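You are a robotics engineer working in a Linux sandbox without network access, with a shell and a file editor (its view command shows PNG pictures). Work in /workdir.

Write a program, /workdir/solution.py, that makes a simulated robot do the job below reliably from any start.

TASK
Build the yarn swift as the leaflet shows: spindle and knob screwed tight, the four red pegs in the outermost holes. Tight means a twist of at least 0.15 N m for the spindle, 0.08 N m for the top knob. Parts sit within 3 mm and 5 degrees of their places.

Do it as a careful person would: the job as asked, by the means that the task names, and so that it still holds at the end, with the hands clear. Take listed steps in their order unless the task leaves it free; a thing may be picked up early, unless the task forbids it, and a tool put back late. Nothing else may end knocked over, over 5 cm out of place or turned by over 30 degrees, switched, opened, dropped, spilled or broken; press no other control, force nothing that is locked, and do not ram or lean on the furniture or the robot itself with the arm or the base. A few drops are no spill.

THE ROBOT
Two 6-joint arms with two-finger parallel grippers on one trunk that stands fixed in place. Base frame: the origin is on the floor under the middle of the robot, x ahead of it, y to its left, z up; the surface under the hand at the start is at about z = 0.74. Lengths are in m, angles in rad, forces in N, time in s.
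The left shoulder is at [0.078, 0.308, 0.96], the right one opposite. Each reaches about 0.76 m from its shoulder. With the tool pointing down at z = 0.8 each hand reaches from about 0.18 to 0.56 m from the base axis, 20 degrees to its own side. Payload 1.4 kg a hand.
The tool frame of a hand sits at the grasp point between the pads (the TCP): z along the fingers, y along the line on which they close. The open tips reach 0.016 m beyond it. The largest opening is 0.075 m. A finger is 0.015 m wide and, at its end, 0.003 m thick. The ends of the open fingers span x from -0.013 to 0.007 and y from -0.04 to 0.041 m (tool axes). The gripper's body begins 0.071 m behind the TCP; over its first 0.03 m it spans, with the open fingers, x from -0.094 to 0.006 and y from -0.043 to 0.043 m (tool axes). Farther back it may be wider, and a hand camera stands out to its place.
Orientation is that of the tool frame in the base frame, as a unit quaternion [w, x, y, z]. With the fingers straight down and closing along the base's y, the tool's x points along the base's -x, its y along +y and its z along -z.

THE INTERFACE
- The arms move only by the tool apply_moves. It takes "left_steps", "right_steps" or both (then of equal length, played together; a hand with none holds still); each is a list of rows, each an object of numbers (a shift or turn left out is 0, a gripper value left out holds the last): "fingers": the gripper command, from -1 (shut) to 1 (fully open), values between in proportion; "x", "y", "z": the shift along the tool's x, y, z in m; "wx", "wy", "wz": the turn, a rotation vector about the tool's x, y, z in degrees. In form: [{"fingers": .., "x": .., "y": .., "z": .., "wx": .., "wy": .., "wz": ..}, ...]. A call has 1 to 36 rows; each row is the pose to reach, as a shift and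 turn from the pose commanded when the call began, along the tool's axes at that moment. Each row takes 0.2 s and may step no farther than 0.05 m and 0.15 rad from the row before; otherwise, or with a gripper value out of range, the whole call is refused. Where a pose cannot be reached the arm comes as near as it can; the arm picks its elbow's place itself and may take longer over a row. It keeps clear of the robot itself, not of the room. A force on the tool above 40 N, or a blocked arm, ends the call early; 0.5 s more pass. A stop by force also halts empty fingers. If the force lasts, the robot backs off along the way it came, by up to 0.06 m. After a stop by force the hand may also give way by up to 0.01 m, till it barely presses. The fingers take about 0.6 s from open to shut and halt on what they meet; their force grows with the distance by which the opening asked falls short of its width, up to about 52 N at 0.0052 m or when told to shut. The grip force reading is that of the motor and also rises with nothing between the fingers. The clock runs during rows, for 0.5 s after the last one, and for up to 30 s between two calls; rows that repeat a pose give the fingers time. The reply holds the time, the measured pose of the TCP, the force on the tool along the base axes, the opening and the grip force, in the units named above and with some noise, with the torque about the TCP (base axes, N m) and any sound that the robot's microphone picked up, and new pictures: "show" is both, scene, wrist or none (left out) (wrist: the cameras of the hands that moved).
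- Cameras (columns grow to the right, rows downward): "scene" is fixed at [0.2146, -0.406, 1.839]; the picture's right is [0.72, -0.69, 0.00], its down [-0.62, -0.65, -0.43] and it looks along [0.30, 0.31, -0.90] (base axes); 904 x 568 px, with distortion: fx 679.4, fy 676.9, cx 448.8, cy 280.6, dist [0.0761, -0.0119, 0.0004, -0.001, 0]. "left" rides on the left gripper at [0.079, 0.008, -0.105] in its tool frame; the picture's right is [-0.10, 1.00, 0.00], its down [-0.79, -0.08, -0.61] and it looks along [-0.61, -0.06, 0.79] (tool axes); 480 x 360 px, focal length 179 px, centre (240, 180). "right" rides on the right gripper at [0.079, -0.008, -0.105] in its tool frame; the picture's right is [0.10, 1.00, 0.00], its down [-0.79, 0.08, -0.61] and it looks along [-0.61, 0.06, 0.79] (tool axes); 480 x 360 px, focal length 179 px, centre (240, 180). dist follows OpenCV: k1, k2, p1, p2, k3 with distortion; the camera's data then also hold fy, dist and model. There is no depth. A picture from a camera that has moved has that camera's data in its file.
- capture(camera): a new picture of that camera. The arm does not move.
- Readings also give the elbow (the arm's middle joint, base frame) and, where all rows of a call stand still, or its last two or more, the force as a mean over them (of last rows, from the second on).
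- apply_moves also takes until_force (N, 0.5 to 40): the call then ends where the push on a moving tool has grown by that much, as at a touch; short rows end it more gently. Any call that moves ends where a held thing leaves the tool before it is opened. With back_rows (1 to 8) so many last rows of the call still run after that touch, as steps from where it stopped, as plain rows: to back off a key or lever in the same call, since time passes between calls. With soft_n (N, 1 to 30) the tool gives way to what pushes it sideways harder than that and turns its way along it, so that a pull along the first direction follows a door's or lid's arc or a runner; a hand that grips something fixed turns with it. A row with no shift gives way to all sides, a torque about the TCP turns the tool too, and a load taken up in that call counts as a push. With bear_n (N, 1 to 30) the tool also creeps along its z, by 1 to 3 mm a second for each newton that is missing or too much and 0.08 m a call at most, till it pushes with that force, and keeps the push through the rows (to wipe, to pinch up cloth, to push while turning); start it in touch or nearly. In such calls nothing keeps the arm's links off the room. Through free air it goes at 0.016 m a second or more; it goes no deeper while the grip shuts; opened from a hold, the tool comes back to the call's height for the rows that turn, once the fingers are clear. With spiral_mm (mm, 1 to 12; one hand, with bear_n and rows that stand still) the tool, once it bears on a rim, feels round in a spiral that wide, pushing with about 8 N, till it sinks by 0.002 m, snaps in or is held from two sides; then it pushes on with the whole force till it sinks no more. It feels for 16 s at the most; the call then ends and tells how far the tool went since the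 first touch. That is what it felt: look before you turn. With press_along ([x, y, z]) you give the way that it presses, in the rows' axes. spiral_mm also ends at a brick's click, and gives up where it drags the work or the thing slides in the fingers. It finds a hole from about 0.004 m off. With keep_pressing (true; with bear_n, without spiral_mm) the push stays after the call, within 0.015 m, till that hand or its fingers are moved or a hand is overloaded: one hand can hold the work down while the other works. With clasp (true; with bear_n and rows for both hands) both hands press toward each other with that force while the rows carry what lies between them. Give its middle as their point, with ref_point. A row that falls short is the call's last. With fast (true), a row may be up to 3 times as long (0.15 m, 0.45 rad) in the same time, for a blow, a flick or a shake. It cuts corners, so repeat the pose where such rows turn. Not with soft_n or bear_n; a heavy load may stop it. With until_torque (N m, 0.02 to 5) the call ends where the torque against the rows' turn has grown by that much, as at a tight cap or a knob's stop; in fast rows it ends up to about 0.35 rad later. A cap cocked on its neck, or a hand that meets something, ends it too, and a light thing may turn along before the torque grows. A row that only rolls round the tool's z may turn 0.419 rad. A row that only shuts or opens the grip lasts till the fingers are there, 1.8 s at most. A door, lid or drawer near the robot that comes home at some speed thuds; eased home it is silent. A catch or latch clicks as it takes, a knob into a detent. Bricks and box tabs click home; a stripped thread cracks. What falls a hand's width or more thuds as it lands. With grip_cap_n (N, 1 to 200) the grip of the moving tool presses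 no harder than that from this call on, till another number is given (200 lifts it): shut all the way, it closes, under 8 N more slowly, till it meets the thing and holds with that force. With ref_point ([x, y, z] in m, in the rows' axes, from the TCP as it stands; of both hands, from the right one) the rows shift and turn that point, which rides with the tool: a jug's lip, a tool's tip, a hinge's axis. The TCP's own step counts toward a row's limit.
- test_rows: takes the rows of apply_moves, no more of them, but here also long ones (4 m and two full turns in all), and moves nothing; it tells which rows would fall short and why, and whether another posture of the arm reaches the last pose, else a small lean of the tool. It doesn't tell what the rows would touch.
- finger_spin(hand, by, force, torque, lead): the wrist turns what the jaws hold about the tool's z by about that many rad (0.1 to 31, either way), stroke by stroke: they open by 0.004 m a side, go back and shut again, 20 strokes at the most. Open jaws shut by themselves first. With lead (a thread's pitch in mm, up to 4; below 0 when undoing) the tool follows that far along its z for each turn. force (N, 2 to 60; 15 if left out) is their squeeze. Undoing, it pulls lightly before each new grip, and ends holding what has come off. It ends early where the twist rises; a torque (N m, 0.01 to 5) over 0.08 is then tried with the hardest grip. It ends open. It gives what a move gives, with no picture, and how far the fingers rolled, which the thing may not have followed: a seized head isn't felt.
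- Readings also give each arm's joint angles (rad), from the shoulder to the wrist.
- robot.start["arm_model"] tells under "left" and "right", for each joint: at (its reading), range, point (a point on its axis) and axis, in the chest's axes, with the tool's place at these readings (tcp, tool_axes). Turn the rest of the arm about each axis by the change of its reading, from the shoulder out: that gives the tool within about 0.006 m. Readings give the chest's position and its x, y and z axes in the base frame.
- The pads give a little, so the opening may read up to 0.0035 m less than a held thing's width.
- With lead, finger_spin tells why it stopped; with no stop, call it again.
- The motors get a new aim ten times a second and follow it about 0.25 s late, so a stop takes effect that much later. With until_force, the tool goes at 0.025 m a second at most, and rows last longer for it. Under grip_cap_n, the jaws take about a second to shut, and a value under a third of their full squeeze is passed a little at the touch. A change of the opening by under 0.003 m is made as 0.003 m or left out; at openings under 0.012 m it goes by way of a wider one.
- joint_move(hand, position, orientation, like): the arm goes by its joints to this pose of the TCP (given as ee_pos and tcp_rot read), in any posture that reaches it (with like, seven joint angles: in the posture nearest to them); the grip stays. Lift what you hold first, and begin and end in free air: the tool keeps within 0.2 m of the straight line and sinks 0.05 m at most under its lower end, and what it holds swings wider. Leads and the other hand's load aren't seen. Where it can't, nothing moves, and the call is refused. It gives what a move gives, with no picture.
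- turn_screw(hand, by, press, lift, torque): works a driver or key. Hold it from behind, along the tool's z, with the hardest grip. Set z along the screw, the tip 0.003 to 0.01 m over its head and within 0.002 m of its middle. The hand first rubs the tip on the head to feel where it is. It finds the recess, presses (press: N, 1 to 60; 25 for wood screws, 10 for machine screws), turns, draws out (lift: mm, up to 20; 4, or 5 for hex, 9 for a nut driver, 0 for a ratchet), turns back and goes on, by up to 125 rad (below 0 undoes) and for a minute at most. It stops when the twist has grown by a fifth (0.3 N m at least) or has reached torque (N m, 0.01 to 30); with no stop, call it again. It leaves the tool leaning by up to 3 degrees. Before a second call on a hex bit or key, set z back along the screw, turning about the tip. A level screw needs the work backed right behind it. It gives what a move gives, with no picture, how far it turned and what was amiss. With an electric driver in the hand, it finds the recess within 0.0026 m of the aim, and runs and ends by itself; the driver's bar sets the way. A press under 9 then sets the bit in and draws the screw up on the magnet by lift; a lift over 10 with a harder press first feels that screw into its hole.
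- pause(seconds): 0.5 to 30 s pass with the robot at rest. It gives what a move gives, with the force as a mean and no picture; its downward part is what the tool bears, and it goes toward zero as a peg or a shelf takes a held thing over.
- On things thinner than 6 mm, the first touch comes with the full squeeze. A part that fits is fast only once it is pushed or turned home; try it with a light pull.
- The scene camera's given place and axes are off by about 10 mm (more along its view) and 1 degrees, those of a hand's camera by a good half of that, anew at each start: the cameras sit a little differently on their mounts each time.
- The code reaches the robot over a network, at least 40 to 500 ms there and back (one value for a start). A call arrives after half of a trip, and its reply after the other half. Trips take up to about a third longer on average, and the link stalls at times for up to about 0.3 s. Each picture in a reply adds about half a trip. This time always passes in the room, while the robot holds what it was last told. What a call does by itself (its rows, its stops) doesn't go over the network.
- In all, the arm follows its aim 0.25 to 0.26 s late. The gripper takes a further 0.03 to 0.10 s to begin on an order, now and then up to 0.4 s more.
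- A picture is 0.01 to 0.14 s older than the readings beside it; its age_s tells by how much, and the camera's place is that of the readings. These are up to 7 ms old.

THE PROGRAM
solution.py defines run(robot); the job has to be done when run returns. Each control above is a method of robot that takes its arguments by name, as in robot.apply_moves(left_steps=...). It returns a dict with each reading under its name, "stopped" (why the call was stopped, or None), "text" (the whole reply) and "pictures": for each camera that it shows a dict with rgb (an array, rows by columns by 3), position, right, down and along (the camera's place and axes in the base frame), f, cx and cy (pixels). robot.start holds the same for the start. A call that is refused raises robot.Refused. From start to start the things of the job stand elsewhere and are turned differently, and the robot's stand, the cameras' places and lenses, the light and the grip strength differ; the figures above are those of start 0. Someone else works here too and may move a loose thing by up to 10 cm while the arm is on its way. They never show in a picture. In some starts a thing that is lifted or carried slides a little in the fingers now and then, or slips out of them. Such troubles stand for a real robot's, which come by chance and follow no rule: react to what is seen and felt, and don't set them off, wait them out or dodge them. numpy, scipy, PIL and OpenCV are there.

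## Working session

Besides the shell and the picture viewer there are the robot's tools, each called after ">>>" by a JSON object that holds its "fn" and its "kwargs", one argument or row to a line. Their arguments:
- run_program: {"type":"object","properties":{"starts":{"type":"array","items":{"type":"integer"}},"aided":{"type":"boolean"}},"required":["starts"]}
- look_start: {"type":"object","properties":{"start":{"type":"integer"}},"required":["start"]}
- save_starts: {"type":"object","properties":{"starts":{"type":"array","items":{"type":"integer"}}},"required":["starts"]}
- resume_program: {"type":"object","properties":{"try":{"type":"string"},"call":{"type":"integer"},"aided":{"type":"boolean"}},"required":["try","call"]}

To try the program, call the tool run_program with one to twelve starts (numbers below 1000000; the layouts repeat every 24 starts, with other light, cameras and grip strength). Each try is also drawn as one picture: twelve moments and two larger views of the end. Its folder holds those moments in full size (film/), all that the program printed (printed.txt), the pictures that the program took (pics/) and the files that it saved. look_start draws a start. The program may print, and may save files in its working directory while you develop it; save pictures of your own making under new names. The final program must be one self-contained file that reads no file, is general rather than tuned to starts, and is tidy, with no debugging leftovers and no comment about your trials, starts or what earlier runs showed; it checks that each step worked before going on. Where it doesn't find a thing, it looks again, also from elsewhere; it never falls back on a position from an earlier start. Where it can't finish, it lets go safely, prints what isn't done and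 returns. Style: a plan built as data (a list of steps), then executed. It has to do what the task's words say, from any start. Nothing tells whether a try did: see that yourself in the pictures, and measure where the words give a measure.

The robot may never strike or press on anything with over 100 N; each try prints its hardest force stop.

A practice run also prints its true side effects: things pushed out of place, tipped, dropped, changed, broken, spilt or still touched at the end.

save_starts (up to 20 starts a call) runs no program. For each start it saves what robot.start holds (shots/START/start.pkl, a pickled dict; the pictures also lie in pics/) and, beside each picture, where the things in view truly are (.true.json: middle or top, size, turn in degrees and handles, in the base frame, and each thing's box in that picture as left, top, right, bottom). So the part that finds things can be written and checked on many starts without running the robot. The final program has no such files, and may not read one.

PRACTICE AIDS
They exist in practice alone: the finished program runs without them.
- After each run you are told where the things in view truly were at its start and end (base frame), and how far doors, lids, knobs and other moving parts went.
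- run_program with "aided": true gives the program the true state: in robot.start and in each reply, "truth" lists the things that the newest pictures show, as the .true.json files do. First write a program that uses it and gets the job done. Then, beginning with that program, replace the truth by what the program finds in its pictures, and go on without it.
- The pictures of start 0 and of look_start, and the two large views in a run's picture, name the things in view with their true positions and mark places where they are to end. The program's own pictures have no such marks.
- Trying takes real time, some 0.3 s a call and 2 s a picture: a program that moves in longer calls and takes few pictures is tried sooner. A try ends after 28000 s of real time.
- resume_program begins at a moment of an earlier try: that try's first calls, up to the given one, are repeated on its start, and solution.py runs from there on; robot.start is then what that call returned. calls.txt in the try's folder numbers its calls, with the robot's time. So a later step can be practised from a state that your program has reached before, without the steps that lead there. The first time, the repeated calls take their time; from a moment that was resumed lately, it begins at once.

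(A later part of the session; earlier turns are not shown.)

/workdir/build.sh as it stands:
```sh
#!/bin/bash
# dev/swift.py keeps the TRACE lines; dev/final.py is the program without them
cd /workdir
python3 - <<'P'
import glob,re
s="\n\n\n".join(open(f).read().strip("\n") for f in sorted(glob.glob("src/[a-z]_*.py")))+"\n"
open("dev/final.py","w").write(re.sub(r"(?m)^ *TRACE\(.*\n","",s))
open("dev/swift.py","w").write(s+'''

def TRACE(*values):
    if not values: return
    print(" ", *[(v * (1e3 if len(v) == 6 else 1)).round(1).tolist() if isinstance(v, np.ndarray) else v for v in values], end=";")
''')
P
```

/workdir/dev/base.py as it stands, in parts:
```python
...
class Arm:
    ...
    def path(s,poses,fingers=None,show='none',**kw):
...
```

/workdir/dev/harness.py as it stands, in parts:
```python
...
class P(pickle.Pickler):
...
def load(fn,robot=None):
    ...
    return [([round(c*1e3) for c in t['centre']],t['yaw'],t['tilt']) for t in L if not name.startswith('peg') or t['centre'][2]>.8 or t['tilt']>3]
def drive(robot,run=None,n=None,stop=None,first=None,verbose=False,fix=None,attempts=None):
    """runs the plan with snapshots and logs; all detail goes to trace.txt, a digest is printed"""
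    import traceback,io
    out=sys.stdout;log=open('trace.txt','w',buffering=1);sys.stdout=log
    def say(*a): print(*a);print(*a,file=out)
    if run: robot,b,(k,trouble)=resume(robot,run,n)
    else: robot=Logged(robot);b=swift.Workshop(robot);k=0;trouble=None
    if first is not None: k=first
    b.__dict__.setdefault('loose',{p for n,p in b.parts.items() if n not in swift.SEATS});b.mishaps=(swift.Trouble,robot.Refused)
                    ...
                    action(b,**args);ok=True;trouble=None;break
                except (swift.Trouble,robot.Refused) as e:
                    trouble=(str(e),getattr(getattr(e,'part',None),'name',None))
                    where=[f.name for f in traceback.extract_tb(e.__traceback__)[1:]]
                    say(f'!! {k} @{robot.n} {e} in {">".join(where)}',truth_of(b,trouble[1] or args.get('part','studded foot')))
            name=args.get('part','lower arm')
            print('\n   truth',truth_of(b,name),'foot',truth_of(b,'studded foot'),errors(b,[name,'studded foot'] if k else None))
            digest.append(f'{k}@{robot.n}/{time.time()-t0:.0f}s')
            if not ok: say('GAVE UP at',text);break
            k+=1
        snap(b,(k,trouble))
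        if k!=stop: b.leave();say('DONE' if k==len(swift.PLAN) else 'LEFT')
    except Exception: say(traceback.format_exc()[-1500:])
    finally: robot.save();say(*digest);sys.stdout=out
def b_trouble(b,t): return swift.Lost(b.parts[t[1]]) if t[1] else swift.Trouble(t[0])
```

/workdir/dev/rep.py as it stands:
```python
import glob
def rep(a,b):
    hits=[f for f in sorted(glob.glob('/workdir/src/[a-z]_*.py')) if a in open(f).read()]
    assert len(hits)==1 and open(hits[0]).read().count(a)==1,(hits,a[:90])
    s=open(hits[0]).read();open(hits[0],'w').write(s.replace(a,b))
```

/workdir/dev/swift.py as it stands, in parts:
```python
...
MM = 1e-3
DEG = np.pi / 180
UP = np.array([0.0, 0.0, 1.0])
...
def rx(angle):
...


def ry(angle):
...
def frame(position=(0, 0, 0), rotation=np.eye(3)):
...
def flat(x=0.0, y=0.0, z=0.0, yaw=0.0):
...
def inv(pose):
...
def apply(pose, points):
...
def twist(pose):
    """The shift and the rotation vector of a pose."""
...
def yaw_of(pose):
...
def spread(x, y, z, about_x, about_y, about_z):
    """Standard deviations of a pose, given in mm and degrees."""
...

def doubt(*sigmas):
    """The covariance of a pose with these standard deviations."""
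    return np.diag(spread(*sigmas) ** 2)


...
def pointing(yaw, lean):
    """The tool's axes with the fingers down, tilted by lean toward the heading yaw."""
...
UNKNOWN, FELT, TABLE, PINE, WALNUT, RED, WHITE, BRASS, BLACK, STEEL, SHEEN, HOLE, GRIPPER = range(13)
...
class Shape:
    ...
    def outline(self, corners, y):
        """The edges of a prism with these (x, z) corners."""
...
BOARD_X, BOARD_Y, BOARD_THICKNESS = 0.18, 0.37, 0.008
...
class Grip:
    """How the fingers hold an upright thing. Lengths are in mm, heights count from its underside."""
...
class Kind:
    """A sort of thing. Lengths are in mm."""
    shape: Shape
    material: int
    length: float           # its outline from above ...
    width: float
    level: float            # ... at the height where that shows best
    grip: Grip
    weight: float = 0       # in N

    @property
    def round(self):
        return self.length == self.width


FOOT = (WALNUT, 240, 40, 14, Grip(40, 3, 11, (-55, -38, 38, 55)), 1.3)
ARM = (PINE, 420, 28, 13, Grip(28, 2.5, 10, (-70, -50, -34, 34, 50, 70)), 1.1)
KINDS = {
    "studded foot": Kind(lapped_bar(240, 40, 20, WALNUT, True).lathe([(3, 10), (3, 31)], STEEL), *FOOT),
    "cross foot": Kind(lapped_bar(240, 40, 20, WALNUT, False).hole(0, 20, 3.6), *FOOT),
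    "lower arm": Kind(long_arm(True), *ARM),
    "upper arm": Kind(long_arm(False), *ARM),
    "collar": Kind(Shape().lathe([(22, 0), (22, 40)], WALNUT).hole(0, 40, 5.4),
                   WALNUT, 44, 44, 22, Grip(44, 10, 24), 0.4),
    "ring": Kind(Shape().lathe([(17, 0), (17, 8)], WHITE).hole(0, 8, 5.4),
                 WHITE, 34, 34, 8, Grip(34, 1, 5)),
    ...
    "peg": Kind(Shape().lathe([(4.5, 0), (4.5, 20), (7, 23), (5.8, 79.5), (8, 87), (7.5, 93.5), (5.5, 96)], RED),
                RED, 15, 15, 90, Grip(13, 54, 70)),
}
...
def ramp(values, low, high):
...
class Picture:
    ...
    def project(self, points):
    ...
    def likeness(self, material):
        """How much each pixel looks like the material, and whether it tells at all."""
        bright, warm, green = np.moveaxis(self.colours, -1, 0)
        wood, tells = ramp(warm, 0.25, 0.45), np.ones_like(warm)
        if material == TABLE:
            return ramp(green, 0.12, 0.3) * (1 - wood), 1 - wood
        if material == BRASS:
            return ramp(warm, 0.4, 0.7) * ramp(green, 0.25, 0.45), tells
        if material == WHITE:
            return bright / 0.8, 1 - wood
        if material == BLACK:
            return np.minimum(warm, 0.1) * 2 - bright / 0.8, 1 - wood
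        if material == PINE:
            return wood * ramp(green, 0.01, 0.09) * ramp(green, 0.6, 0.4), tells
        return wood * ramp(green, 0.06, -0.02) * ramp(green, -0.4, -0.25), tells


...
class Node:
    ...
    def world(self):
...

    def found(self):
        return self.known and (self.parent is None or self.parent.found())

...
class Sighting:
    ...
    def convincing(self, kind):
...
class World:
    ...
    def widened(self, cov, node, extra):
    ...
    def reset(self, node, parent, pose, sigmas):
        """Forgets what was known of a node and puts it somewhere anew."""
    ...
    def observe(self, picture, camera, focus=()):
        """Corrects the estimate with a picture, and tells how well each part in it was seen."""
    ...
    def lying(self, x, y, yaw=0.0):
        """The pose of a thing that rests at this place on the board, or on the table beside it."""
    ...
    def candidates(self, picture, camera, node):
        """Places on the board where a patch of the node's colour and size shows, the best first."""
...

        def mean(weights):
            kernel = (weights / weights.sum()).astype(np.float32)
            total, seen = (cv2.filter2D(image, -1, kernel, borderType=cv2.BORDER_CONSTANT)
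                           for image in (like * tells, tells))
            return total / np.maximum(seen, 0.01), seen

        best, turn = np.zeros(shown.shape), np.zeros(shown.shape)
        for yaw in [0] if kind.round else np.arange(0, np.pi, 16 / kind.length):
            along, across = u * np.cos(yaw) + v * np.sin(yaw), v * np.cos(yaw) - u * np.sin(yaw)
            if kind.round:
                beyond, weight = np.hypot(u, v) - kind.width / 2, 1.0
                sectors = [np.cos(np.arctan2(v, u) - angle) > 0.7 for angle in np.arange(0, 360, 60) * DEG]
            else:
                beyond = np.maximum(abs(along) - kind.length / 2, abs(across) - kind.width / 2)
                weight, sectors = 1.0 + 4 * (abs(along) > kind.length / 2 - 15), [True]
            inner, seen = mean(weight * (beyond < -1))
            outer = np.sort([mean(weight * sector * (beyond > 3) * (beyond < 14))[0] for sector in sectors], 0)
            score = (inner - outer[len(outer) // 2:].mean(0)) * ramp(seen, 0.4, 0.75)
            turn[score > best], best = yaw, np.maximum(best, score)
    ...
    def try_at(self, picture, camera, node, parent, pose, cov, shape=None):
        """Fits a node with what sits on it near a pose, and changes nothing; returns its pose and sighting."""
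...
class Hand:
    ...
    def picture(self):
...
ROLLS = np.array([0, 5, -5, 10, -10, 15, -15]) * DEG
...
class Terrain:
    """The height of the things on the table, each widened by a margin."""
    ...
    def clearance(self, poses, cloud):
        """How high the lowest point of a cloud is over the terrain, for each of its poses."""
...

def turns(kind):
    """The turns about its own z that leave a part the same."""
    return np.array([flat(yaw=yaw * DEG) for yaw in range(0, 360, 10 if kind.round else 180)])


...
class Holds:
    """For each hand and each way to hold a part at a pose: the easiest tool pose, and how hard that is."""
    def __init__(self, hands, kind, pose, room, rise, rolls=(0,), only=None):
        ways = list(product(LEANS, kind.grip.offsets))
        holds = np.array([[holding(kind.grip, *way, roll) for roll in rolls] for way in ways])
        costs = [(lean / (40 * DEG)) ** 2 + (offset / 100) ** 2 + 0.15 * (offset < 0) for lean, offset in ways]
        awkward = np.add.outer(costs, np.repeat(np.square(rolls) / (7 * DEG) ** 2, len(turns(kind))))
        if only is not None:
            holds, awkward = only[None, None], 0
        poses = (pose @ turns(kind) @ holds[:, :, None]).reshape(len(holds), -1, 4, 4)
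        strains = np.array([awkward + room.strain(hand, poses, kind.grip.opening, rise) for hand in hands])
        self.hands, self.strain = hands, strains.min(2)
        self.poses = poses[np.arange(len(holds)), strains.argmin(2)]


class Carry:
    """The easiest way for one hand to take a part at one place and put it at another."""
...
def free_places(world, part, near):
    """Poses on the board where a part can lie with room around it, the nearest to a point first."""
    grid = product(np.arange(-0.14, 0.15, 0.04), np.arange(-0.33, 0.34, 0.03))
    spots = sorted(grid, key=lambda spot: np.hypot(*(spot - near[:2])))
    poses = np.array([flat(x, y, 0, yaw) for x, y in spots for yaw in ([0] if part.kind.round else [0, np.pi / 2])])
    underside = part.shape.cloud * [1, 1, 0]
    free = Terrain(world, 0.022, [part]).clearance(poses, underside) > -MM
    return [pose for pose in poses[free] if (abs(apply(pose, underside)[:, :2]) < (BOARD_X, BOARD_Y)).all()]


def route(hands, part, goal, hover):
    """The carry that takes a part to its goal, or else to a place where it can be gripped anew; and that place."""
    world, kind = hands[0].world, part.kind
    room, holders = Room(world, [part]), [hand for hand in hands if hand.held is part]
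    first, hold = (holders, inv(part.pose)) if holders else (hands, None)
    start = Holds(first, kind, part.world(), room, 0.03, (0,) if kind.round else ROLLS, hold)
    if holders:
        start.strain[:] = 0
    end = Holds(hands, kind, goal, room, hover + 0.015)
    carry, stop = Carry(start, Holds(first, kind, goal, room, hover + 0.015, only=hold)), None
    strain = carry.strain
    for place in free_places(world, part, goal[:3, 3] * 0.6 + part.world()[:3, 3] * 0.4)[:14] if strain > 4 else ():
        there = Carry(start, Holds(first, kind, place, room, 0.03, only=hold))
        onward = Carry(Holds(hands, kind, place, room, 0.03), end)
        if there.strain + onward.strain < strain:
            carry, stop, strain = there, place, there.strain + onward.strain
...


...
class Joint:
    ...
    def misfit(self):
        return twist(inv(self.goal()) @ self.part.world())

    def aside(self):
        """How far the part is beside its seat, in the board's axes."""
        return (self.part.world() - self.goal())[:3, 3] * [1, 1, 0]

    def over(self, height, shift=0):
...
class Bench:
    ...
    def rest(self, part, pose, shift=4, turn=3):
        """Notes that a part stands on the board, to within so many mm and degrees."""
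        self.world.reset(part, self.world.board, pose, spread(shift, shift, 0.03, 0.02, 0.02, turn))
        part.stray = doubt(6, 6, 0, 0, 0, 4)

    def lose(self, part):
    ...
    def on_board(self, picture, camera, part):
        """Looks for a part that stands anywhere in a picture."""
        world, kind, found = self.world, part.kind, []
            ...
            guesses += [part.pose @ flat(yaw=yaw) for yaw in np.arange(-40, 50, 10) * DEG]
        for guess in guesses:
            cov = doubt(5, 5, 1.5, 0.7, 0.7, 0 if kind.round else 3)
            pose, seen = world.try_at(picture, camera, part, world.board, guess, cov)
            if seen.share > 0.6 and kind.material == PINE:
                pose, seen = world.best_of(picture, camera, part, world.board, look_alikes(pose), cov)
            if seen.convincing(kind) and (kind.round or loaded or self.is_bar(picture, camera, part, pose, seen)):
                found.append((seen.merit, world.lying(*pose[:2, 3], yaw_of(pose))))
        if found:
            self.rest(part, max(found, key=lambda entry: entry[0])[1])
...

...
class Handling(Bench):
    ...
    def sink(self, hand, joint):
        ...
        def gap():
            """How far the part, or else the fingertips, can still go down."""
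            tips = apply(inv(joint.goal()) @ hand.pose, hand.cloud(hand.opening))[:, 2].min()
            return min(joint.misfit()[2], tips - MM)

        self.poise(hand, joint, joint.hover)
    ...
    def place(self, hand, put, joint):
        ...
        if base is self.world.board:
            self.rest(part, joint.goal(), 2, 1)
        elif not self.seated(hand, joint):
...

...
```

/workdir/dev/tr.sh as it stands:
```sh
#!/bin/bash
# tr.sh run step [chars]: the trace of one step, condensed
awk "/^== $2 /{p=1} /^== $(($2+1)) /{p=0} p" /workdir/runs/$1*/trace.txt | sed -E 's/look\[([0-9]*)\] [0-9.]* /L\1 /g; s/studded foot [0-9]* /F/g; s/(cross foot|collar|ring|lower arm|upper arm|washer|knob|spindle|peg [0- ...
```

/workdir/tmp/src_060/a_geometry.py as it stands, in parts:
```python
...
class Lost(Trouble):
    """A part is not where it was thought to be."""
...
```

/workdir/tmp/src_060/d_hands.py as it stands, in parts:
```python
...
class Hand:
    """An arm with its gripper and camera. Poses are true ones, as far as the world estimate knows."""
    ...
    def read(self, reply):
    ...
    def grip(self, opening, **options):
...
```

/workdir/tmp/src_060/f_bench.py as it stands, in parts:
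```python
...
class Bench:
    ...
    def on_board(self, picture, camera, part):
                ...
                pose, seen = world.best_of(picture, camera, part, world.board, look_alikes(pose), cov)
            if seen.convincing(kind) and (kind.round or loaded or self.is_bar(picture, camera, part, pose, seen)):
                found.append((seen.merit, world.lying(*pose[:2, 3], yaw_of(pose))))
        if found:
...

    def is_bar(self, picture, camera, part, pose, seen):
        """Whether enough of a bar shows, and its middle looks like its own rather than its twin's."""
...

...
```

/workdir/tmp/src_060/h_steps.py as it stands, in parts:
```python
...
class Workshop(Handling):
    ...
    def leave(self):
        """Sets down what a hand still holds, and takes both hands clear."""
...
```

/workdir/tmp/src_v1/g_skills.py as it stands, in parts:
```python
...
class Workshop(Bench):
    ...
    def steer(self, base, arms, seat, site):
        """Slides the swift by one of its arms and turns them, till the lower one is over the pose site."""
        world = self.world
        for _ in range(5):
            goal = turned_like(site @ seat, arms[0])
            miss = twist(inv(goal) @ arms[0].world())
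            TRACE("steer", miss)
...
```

```bash
cd /workdir && export OMP_NUM_THREADS=1 OPENBLAS_NUM_THREADS=1 && python3 - <<'P'
import sys; sys.path.insert(0,'dev')
from rep import rep
rep('''def doubt(*sigmas):
    """The covariance of a pose with these standard deviations."""
    return np.diag(spread(*sigmas) ** 2)
''','''def doubt(*sigmas, pose=np.eye(4)):
    """The covariance of a pose, in its own axes, with these standard deviations in the axes of its parent."""
    axes = np.kron(np.eye(2), pose[:3, :3])
    return axes.T @ np.diag(spread(*sigmas) ** 2) @ axes
''')
rep('''    length: float           # its outline from above ...
''','''    length: float           # its outline from above when it lies loose ...
''')
rep('''    weight: float = 0       # in N

    @property
    def round(self):
        return self.length == self.width
''','''    weight: float = 0       # in N
    topples: bool = False   # whether it is a round thing that lies on its side when loose

    @property
    def disc(self):
        return self.length == self.width

    @property
    def round(self):
        return self.disc or self.topples

    @property
    def rests(self):
        """The poses that it may have within its outline."""
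        on_its_side = frame(np.array([-self.length, 0, self.width]) / 2 * MM, ry(np.pi / 2))
        return [on_its_side, flat(yaw=np.pi) @ on_its_side] if self.topples else [np.eye(4)]
''')
rep("RED, 15, 15, 90, Grip(13, 54, 70)),","RED, 96, 14.6, 7, Grip(13, 54, 70), topples=True),")
rep('''        if material == WHITE:
            return bright''','''        if material == RED:
            return ramp(warm, 0.45, 0.75) * ramp(green, -0.25, -0.45), tells
        if material == WHITE:
            return bright''')
rep("for yaw in [0] if kind.round else np.arange(0, np.pi, 16 / kind.length):","for yaw in [0] if kind.disc else np.arange(0, np.pi, 16 / kind.length):")
rep('''            if kind.round:
                beyond, weight''','''            if kind.disc:
                beyond, weight''')
# planning
rep('''def turns(kind):''','''def astride(angle):
    """The tool's pose in the frame of a lying peg that it holds at an angle to its axis, just clear of the board."""
    back = 16 + (5.5 * abs(np.cos(angle)) - 6.8) / abs(np.sin(angle))
    return frame(56 * MM * UP, pointing(0, angle)) @ flat(z=-back * MM)


# The first of these holds lets a fallen peg be stood up; the others serve to lay it where that one can be taken.
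ASTRIDE = np.array([astride(angle * DEG) for angle in (55, 70, 90, 105, 120, 135, -45, -60, -75, -90, -110)])


def turns(kind):''')
rep("holds, awkward = only[None, None], 0","holds, awkward = only.reshape(-1, 1, 4, 4), 0")
rep('''    poses = np.array([flat(x, y, 0, yaw) for x, y in spots for yaw in ([0] if part.kind.round else [0, np.pi / 2])])
    underside = part.shape.cloud * [1, 1, 0]
    free = Terrain(world, 0.022, [part]).clearance(poses, underside) > -MM
    return [pose for pose in poses[free] if (abs(apply(pose, underside)[:, :2]) < (BOARD_X, BOARD_Y)).all()]
''','''    ways = product(spots, [0] if part.kind.disc else [0, np.pi / 2], part.kind.rests)
    poses, cloud = np.array([flat(*spot, 0, yaw) @ rest for spot, yaw, rest in ways]), part.shape.cloud
    free = Terrain(world, 0.022, [part]).clearance(poses, cloud) > -MM
    places = [pose for pose in poses[free] if (abs(apply(pose, cloud)[:, :2]) < (BOARD_X, BOARD_Y)).all()]
    return places if part.kind.topples else places[:14]
''')
rep('''    first, hold = (holders, inv(part.pose)) if holders else (hands, None)
    start = Holds(first, kind, part.world(), room, 0.03, (0,) if kind.round else ROLLS, hold)
    if holders:
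        start.strain[:] = 0
    end = Holds(hands, kind, goal, room, hover + 0.015)
    carry, stop = Carry(start, Holds(first, kind, goal, room, hover + 0.015, only=hold)), None
    strain = carry.strain
    for place in free_places(world, part, goal[:3, 3] * 0.6 + part.world()[:3, 3] * 0.4)[:14] if strain > 4 else ():
        there = Carry(start, Holds(first, kind, place, room, 0.03, only=hold))
        onward = Carry(Holds(hands, kind, place, room, 0.03), end)
''','''    first, hold = (holders, inv(part.pose)) if holders else (hands, ASTRIDE if part.fallen() else None)
    start = Holds(first, kind, part.world(), room, 0.03, (0,) if kind.round else ROLLS, hold)
    finish = Holds(first, kind, goal, room, hover + 0.015, only=hold)
    if holders:
        start.strain[:] = 0
    if hold is ASTRIDE:
        finish.strain[:, 1:] = np.inf
    regrip = ASTRIDE[0] if kind.topples else None
    end = Holds(hands, kind, goal, room, hover + 0.015, only=regrip)
    carry, stop = Carry(start, finish), None
    strain = carry.strain
    for place in free_places(world, part, goal[:3, 3] * 0.6 + part.world()[:3, 3] * 0.4) if strain > 4 else ():
        there = Carry(start, Holds(first, kind, place, room, 0.03, only=hold))
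        onward = Carry(Holds(hands, kind, place, room, 0.03, only=regrip), end)
''')
rep('''    def found(self):
''','''    def fallen(self):
        return self.world()[2, 2] < 0.5

    def found(self):
''')
# bench
rep('''        return twist(inv(self.goal()) @ self.part.world())
''','''        """The shift and the turn from the seat to the part, in the board's axes."""
        goal, pose = self.goal(), self.part.world()
        return twist(frame((pose - goal)[:3, 3], pose[:3, :3] @ goal[:3, :3].T))
''')
rep('''        """How far the part is beside its seat, in the board's axes."""
        return (self.part.world() - self.goal())[:3, 3] * [1, 1, 0]
''','''        return self.misfit()[:3] * [1, 1, 0]
''')
rep('''        """Notes that a part stands on the board, to within so many mm and degrees."""
        self.world.reset(part, self.world.board, pose, spread(shift, shift, 0.03, 0.02, 0.02, turn))
        part.stray = doubt(6, 6, 0, 0, 0, 4)
''','''        """Notes that a part rests on the board, to within so many mm and degrees."""
        self.world.reset(part, self.world.board, pose, np.zeros(6))
        self.world.cov = self.world.widened(self.world.cov, part, doubt(shift, shift, 0.03, 0.02, 0.02, turn, pose=pose))
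        part.stray = doubt(6, 6, 0, 0, 0, 4, pose=pose)
''')
rep('''        """Looks for a part that stands anywhere in a picture."""''','''        """Looks for a part that rests anywhere in a picture."""''')
rep('''        for guess in guesses:
            cov = doubt(5, 5, 1.5, 0.7, 0.7, 0 if kind.round else 3)
            pose, seen = world.try_at(picture, camera, part, world.board, guess, cov)
''','''        for guess, rest in product(guesses, kind.rests):
            cov = doubt(5, 5, 1.5, 0.7, 0.7, 0 if kind.disc else 3, pose=rest)
            pose, seen = world.try_at(picture, camera, part, world.board, guess @ rest, cov)
''')
rep('''                found.append((seen.merit, world.lying(*pose[:2, 3], yaw_of(pose))))
''','''                outline = pose @ inv(rest)
                found.append((seen.merit, world.lying(*outline[:2, 3], yaw_of(outline)) @ rest))
''')
# skills
rep('''            tips = apply(inv(joint.goal()) @ hand.pose, hand.cloud(hand.opening))[:, 2].min()
            return min(joint.misfit()[2], tips - MM)
''','''            tips = apply(hand.pose, hand.cloud(hand.opening))[:, 2].min()
            return min(joint.misfit()[2], tips - apply(joint.goal(), joint.part.shape.cloud)[:, 2].min() - MM)
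''')
rep("self.rest(part, joint.goal(), 2, 1)","self.rest(part, joint.seat, 2, 1)")
P
./build.sh; python3 dev/lint.py; cat > dev/t_fall.py <<'P'
"""offline: look for a fallen peg in the saved pictures after it fell"""
import sys,glob;sys.path.insert(0,'/workdir/dev')
from harness import *
import swift as S
S.TRACE=lambda *a:None
def test(run,n0,n1,name='peg 1'):
    L={k:r for k,_,_,r in pickle.load(open(f'/workdir/runs/{run}/log.pkl','rb'))};B=None
    for k,r in L.items():
        tr=r.get('truth') or [];tr=tr['things'] if isinstance(tr,dict) else tr
        for x in tr:
            if x['name']=='work board' and B is None: B=S.flat(*x['centre'][:2],.748,(x['yaw']+90)*S.DEG)
            if x['name']=='skein peg' and x['tilt']>60 and k<=n1: c=x['centre']
    c=S.apply(S.inv(B),c);print(run,'true',c*1e3)
    for f in sorted(glob.glob(f'/workdir/runs/{run}/obs/*.pkl')):
        n=int(f[-8:-4])
        if not n0<=n<=n1: continue
        W,pic,cam,focus=load(f);p=next(k for k in W.nodes if k.name==name);p.known=False;p.parent=W.board;W.observe(pic,cam,[k for k in focus if k is not p])
        out=[];kind=p.kind
        for g in W.candidates(pic,cam,p):
            fits=[]
            for rest in kind.rests:
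                pose,seen=W.try_at(pic,cam,p,W.board,g@rest,S.doubt(5,5,1.5,.7,.7,3,pose=rest));o=pose@S.inv(rest)
                fits.append('%s%d:%.2f m%.0f y%.0f'%('*'*int(seen.convincing(kind)),seen.count,seen.share,seen.merit,S.yaw_of(o)/S.DEG))
            out.append(f'{((o[:2,3]-c[:2])*1e3).round()} '+' / '.join(fits))
        print(n,pic.project(S.apply(S.inv(cam.world()),c)).round(),*out,sep='  | ')
test('059_start165',445,462);test('059_start168',462,480)
P
python3 dev/t_fall.py
```

```text
2158 lines
1451 121 self.world.cov = self.world.widened(self.world.cov, part, doubt(shift, shift, 0.03, 0.02, 0.02, turn, pose=pose))
059_start165 true [90.13 55.18  7.  ]
447  | [231. 131.]  | [-0. -0.] 100:0.54 m18 y97 / 98:0.46 m-32 y95  | [ 37. -62.] 36:0.28 m-48 y142 / 37:0.14 m-77 y148  | [-37. -56.] 105:0.10 m-243 y17 / 112:0.07 m-284 y16
448  | [225. 110.]  | [-0. -0.] 115:0.57 m49 y99 / *109:0.81 m193 y95  | [-14. -79.] 108:0.17 m-214 y69 / 106:0.20 m-192 y64  | [ 49. -46.] 60:0.28 m-72 y175 / 60:0.22 m-100 y178  | [134. 342.] 38:0.08 m-94 y28 / 37:0.11 m-83 y25  | [178. 324.] 71:0.00 m-211 y105 / 70:0.00 m-208 y105
449  | [263. 183.]  | [3. 1.] 67:0.55 m21 y97 / *48:0.92 m118 y95  | [-7. 56.] 38:0.37 m-28 y107 / 28:0.57 m12 y100
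450  | [340.  59.]  | [3. 1.] *122:0.72 m168 y97 / 152:0.58 m66 y95  | [  5. -59.] 112:0.37 m-86 y101 / 107:0.36 m-85 y93  | [-38. -41.] 23:0.43 m-7 y-3 / 14:0.36 m-12 y1
451  | [315. 197.]  | [-11.  -9.] 32:0.25 m-38 y80 / 29:0.21 m-45 y78  | [-9. 60.] 87:0.16 m-173 y108 / 86:0.26 m-120 y101  | [37. 44.] 7:0.00 m-17 y19 / 14:0.36 m-6 y20  | [-42.  10.] 13:0.69 m21 y21 / 5:0.00 m-15 y22  | [-46.  52.] 57:0.07 m-143 y163 / 65:0.25 m-93 y163
452  | [ 78. 105.]  | [-2.  2.] 128:0.49 m-4 y96 / *143:0.65 m113 y96  | [  1. -38.] 123:0.34 m-107 y93 / 129:0.44 m-41 y92  | [-92. 425.] 133:0.43 m-55 y3 / 137:0.35 m-119 y7  | [-114.  409.] 148:0.26 m-208 y31 / 136:0.31 m-150 y26  | [-37. -33.] 98:0.15 m-204 y172 / 121:0.18 m-231 y166  | [ 44. -51.] 119:0.17 m-237 y174 / 127:0.11 m-301 y171
453  | [153. 212.]  | [-17.  -6.] 12:0.92 m30 y118 / *26:0.69 m30 y120  | [  7. -61.] 59:0.32 m-61 y106 / 77:0.25 m-113 y100  | [-59. 433.] 66:0.29 m-84 y2 / 74:0.35 m-64 y-1  | [-79. 422.] 94:0.21 m-158 y169 / 86:0.33 m-84 y179  | [-135.  377.] 56:0.20 m-94 y44 / 51:0.27 m-61 y44  | [-113.  392.] 53:0.28 m-61 y44 / 46:0.35 m-34 y46
455  | [324. 196.]
456  | [280. 269.]
457  | [428. 200.]  | [  3. -35.] 53:0.51 m9 y96 / 63:0.44 m-9 y96  | [-0. -1.] *41:0.90 m93 y100 / *36:1.00 m98 y95  | [ 30. -10.] 37:0.22 m-57 y47 / 41:0.46 m-11 y49  | [-28. -12.] 50:0.30 m-60 y133 / 73:0.23 m-117 y140
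458  | [407. 251.]  | [  3. -40.] 37:0.59 m17 y95 / 35:0.63 m27 y98  | [-32. -19.] 40:0.28 m-54 y150 / 57:0.21 m-99 y153  | [-0.  0.] *29:0.86 m61 y100 / *32:1.00 m88 y95  | [ 35. -16.] 23:0.30 m-27 y42 / 32:0.59 m14 y39
460  | [233. 125.]  | [1. 0.] *92:0.70 m114 y98 / *102:0.86 m216 y95  | [-186.  349.] 27:0.15 m-49 y102 / 33:0.09 m-65 y101  | [-196.  391.] 37:0.14 m-63 y94 / 22:0.05 m-50 y93
461  | [224. 111.]  | [ 1. -1.] 115:0.57 m43 y99 / *107:0.81 m195 y95  | [-12. -80.] 110:0.14 m-238 y69 / 108:0.14 m-224 y65  | [ 49. -46.] 60:0.25 m-84 y177 / 62:0.19 m-112 y179  | [136. 345.] 54:0.13 m-116 y30 / 37:0.11 m-81 y27  | [157. 327.] 30:0.00 m-86 y68 / 40:0.00 m-108 y67
462  | [247. 186.]  | [-0. -2.] *64:0.69 m72 y97 / 70:0.56 m22 y94  | [-6. 52.] 49:0.39 m-33 y92 / 52:0.40 m-32 y96  | [  2. -42.] 68:0.31 m-76 y97 / 61:0.34 m-57 y90  | [-43.  31.] 65:0.06 m-163 y162 / 62:0.08 m-150 y164  | [-111.  428.] 85:0.20 m-145 y24 / 78:0.19 m-136 y34  | [-25. -63.] 37:0.19 m-69 y39 / 33:0.18 m-65 y39
059_start168 true [  58.78 -185.05    7.  ]
465  | [153. 126.]  | [-2. -2.] *47:0.87 m97 y128 / 50:0.60 m36 y126  | [ 6. 58.] 32:0.12 m-72 y39 / 32:0.16 m-62 y38
467  | [206. 194.]  | [-1. -3.] *35:0.97 m89 y128 / *28:0.93 m72 y130  | [-66.  35.] 23:0.17 m-41 y171 / 21:0.33 m-23 y172
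469  | [92. 97.]  | [-0. -2.] *62:0.87 m138 y129 / *72:0.75 m106 y128  | [-36.  56.] 56:0.29 m-74 y122 / 60:0.30 m-68 y112
470  | [241. 126.]  | [-0. -2.] *47:0.66 m43 y131 / 47:0.60 m23 y127  | [136. 648.] 12:0.00 m-34 y29 / 13:0.08 m-31 y30  | [150. 633.] 8:0.00 m-22 y67 / 0:0.00 m-0 y64  | [119. 680.] 29:0.17 m-55 y171 / 30:0.13 m-64 y172
471  | [190.  50.]  | [ 0. -1.] *53:0.91 m127 y129 / 68:0.51 m8 y126  | [-24. -11.] 79:0.14 m-169 y88 / 85:0.08 m-213 y87  | [-60.  56.] 64:0.17 m-120 y126 / 24:0.29 m-28 y145  | [10. 42.] 27:0.15 m-49 y19 / 24:0.17 m-46 y19  | [143. 642.] 2:0.00 m-6 y57 / 3:0.00 m-9 y57  | [121. 682.] 22:0.00 m-66 y172 / 18:0.06 m-46 y172
472  | [247. 198.]  | [ 1. -1.] *35:0.94 m93 y133 / *33:1.00 m93 y129  | [-22.  23.] *31:0.74 m47 y131 / 32:0.62 m26 y129  | [171. 652.] 20:0.15 m-44 y18 / 17:0.24 m-27 y20  | [155. 618.] 3:0.00 m-9 y67 / 3:0.00 m-9 y67  | [135. 641.] 12:0.08 m-30 y25 / 25:0.12 m-53 y28
474  | [-44. 117.]
478  | [-13. 166.]
479  | [-45. 166.]  | [ 14. 680.] 163:0.16 m-323 y3 / 161:0.17 m-317 y7  | [-29. 639.] 106:0.22 m-160 y57 / 68:0.09 m-158 y59
480  | [103. 164.]  | [-2. -3.] *58:0.79 m96 y128 / *50:0.82 m96 y128  | [-45.  51.] 64:0.22 m-104 y126 / 66:0.32 m-76 y132  | [-50.  -5.] 92:0.24 m-148 y44 / 91:0.11 m-205 y50
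```

```bash
cd /workdir && export OMP_NUM_THREADS=1 OPENBLAS_NUM_THREADS=1 && python3 - <<'P'
import sys; sys.path.insert(0,'dev')
from rep import rep
rep('''        self.world.reset(part, self.world.board, pose, np.zeros(6))
        self.world.cov = self.world.widened(self.world.cov, part, doubt(shift, shift, 0.03, 0.02, 0.02, turn, pose=pose))
''','''        world = self.world
        world.reset(part, world.board, pose, np.zeros(6))
        world.cov = world.widened(world.cov, part, doubt(shift, shift, 0.03, 0.02, 0.02, turn, pose=pose))
''')
rep('''            if seen.convincing(kind) and (kind.round or loaded or self.is_bar(picture, camera, part, pose, seen)):
''','''            test = self.is_peg if kind.topples else self.is_bar
            if seen.convincing(kind) and (kind.disc or loaded or test(picture, camera, part, pose, seen)):
''')
rep('''    def is_bar(self''','''    def is_peg(self, picture, camera, part, pose, seen):
        """Whether a fallen peg shows well, and better than it would end for end."""
        flipped, cov = pose @ frame(part.kind.length * MM * UP, rx(np.pi)), doubt(2, 2, 1, 0.7, 0.7, 2, pose=pose)
        _, other = self.world.try_at(picture, camera, part, self.world.board, flipped, cov)
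        return seen.count >= 45 and seen.share > max(other.share + 0.1, 0.75)

    def is_bar(self''')
P
./build.sh; python3 dev/lint.py; cat > solution.py <<'P'
import sys; sys.path.insert(0,'/workdir/dev')
from harness import *
def run(robot): drive(robot,'059_start165',444,stop=15,verbose=True,attempts=4)
P
```

```text
2166 lines
```

>>> {"fn": "resume_program", "kwargs": {
  "try": "059_start165",
  "call": 444,
  "aided": true
}}

```text
start 165: the program ran to its end; ended at 1111 s after 45 calls; force stops 0; side effects: none; picture: runs/061_start165/film.png
truly, at the start (base frame, m): studded foot middle [0.537, 0.166, 0.763], turned -92.0 degrees; cross foot middle [0.517, -0.169, 0.758], turned -2.0 degrees; wooden collar middle [0.621, 0.019, 0.768], turned -23.0 degrees; bearing ring middle [0.419, -0.268, 0.744], turned 15.0 degrees; lower arm middle [0.33, 0.172, 0.757], turned -92.0 degrees; upper arm middle [0.39, 0.17, 0.757], turned -92.0 degrees; brass washer middle [0.349, -0.098, 0.758], turned -92.0 degrees; skein peg middle [0.622, 0.488, 0.796], turned -92.0 degrees; skein peg middle [0.552, 0.491, 0.796], turned -92.0 degrees; skein peg middle [0.62, 0.434, 0.796], turned -92.0 degrees; skein peg middle [0.55, 0.436, 0.796], turned -92.0 degrees; spindle middle [0.618, 0.354, 0.788], turned -92.0 degrees; top knob middle [0.494, -0.088, 0.757], turned -92.0 degrees; tea towel middle [0.452, 0.651, 0.76], its own corners [[0.495, 0.638, 0.741], [0.531, 0.758, 0.742], [0.454, 0.738, 0.742], [0.337, 0.594, 0.741]], 24% lying open; work board middle [0.482, 0.168, 0.752], turned -92.0 degrees
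truly, at the end (base frame, m): studded foot middle [0.431, 0.122, 0.764], turned -108.0 degrees; cross foot middle [0.431, 0.121, 0.758], turned 162.0 degrees; wooden collar middle [0.431, 0.121, 0.788], turned -19.0 degrees; lower arm middle [0.43, 0.122, 0.825], turned 88.0 degrees; upper arm middle [0.43, 0.122, 0.825], turned -1.0 degrees; skein peg middle [0.622, 0.489, 0.796], turned -92.0 degrees; skein peg middle [0.552, 0.491, 0.796], turned -92.0 degrees; skein peg middle [0.62, 0.434, 0.796], turned -92.0 degrees; skein peg middle [0.423, -0.068, 0.868], turned -62.0 degrees; top knob middle [0.431, 0.122, 0.848], turned -140.0 degrees; work board middle [0.482, 0.168, 0.752], turned -92.0 degrees; swift leaflet middle [0.789, -0.183, 0.873], turned -91.0 degrees
14@489/87s
```

```bash
cd /workdir && dev/tr.sh 061_start165 14 4000; ls runs/061_start165/obs
```

```text
== 14 put peg 1 into an outermost hole @444 t=0 look[447] 0.91 look[448] 0.96 look[449] 0.87 look[450] 0.96 look[451] 0.92 look[452] 0.97 found peg 1 board [82.7,105.4,7.3]; carry left 1.42 [-140.0,162.0]; L453 42:0.83 L454 51:0.80 L455 76:0.78 L460 61:0.89 [1,2,2]t90/91 L462 100:0.83 [1,0,1]t90/91 L463 98:0.91 [1,0,1]t89/90 L464 99:0.84 [1,0,1]t89/90 L465 98:0.90 [0,1,2]t89/90 D; L467 98:0.86 [2,0,1]t89/90 0.7(-0.9,0.2); carry left 0.54 False; L471 10:0.70 L472 9:0.89 L473 12:1.00 L476 14:1.00 [1,1,0]t90/89 L478 142:1.00 110:0.85 [-1,-1,1]t1/0 L479 196:0.87 75:0.95 [-1,0,1]t1/1 L480 144:1.00 114:0.96 [-2,-1,2]t1/1 witness [-0.9,2.1,32.4,24.2,1.1,-0.1]; L481 165:0.99 111:0.91 [-2,0,1]t0/0 (0.4,0.3,15.6); plunge -2.1 1.7N; plunge -5.7 2.3N; plunge -10.0 3.1N; L489 235:0.96 160:0.94 left [0.7,-0.3,0.1,-3.4,-11.9,0.1] 160 0.94; truth [([423,-68,868],-62.0,0)] foot [([431,122,764],-108.0,0)] studd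 [-1,0,0] peg 1 [-2,0,1]14@489/87s

0447.pkl
0448.pkl
0449.pkl
0450.pkl
0451.pkl
0452.pkl
0453.pkl
0454.pkl
0455.pkl
0460.pkl
0462.pkl
0463.pkl
0464.pkl
0465.pkl
0467.pkl
0471.pkl
0472.pkl
0473.pkl
0476.pkl
0478.pkl
0479.pkl
0480.pkl
0481.pkl
0489.pkl
```

```bash
cd /workdir && cat >> dev/harness.py <<'P'
def dropper(chances,seed,rows=26):
    """lets parts fall some rows after lift-off"""
    rng=np.random.default_rng(seed);todo={k:int(rng.integers(2,rows)) for k,p in chances.items() if rng.random()<p}
    orig=swift.Hand.follow
    def follow(hand,path,bias=None,**o):
        part=hand.held
        if part and part.name in todo and bias is None:
            k=todo[part.name]
            if k<len(path) or len(path)>12:
                k=min(k,len(path)-3);del todo[part.name]
                if k>0: orig(hand,path[:k])
                orig(hand,path[max(k,0):k+3],opening=part.kind.grip.girth*1e-3+.008)
                hand.held=None;hand.grip(0,show='wrist');print('DROPPED',part.name,k,(hand.pose[:3,3]*1e3).round());raise swift.Lost(part)
            todo[part.name]-=len(path)
        return orig(hand,path,bias,**o)
    swift.Hand.follow=follow
P
python3 - <<'P'
s=open('/workdir/dev/harness.py').read()
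s=s.replace("fix=None,attempts=None):","fix=None,attempts=None,skip=()):")
s=s.replace("            if not ok: say('GAVE UP at',text);break\n","            if not ok:\n                say('GAVE UP at',text)\n                if k not in skip: break\n                p=b.parts[args['part']];b.leave();b.joints.pop(p.name,None);trouble=None\n                if not p.known: b.rest(p,swift.flat(.3,.9,-.5));p.stray=None\n")
open('/workdir/dev/harness.py','w').write(s)
P
cat > solution.py <<'P'
import sys; sys.path.insert(0,'/workdir/dev')
from harness import *
def run(robot):
    seed=int(abs(robot.start['left_ee_pos'][0])*1e5+abs(robot.start['right_ee_pos'][1])*1e7)
    dropper({'cross foot':.3,'collar':.4,'ring':.4,'lower arm':.3,'upper arm':.3,'washer':.4,'knob':.4,**dict.fromkeys(swift.PEGS,.8)},seed)
    drive(robot,verbose=True,attempts=4,stop=18,skip=(14,15,16,17))
P
```

```text
(no output)
```

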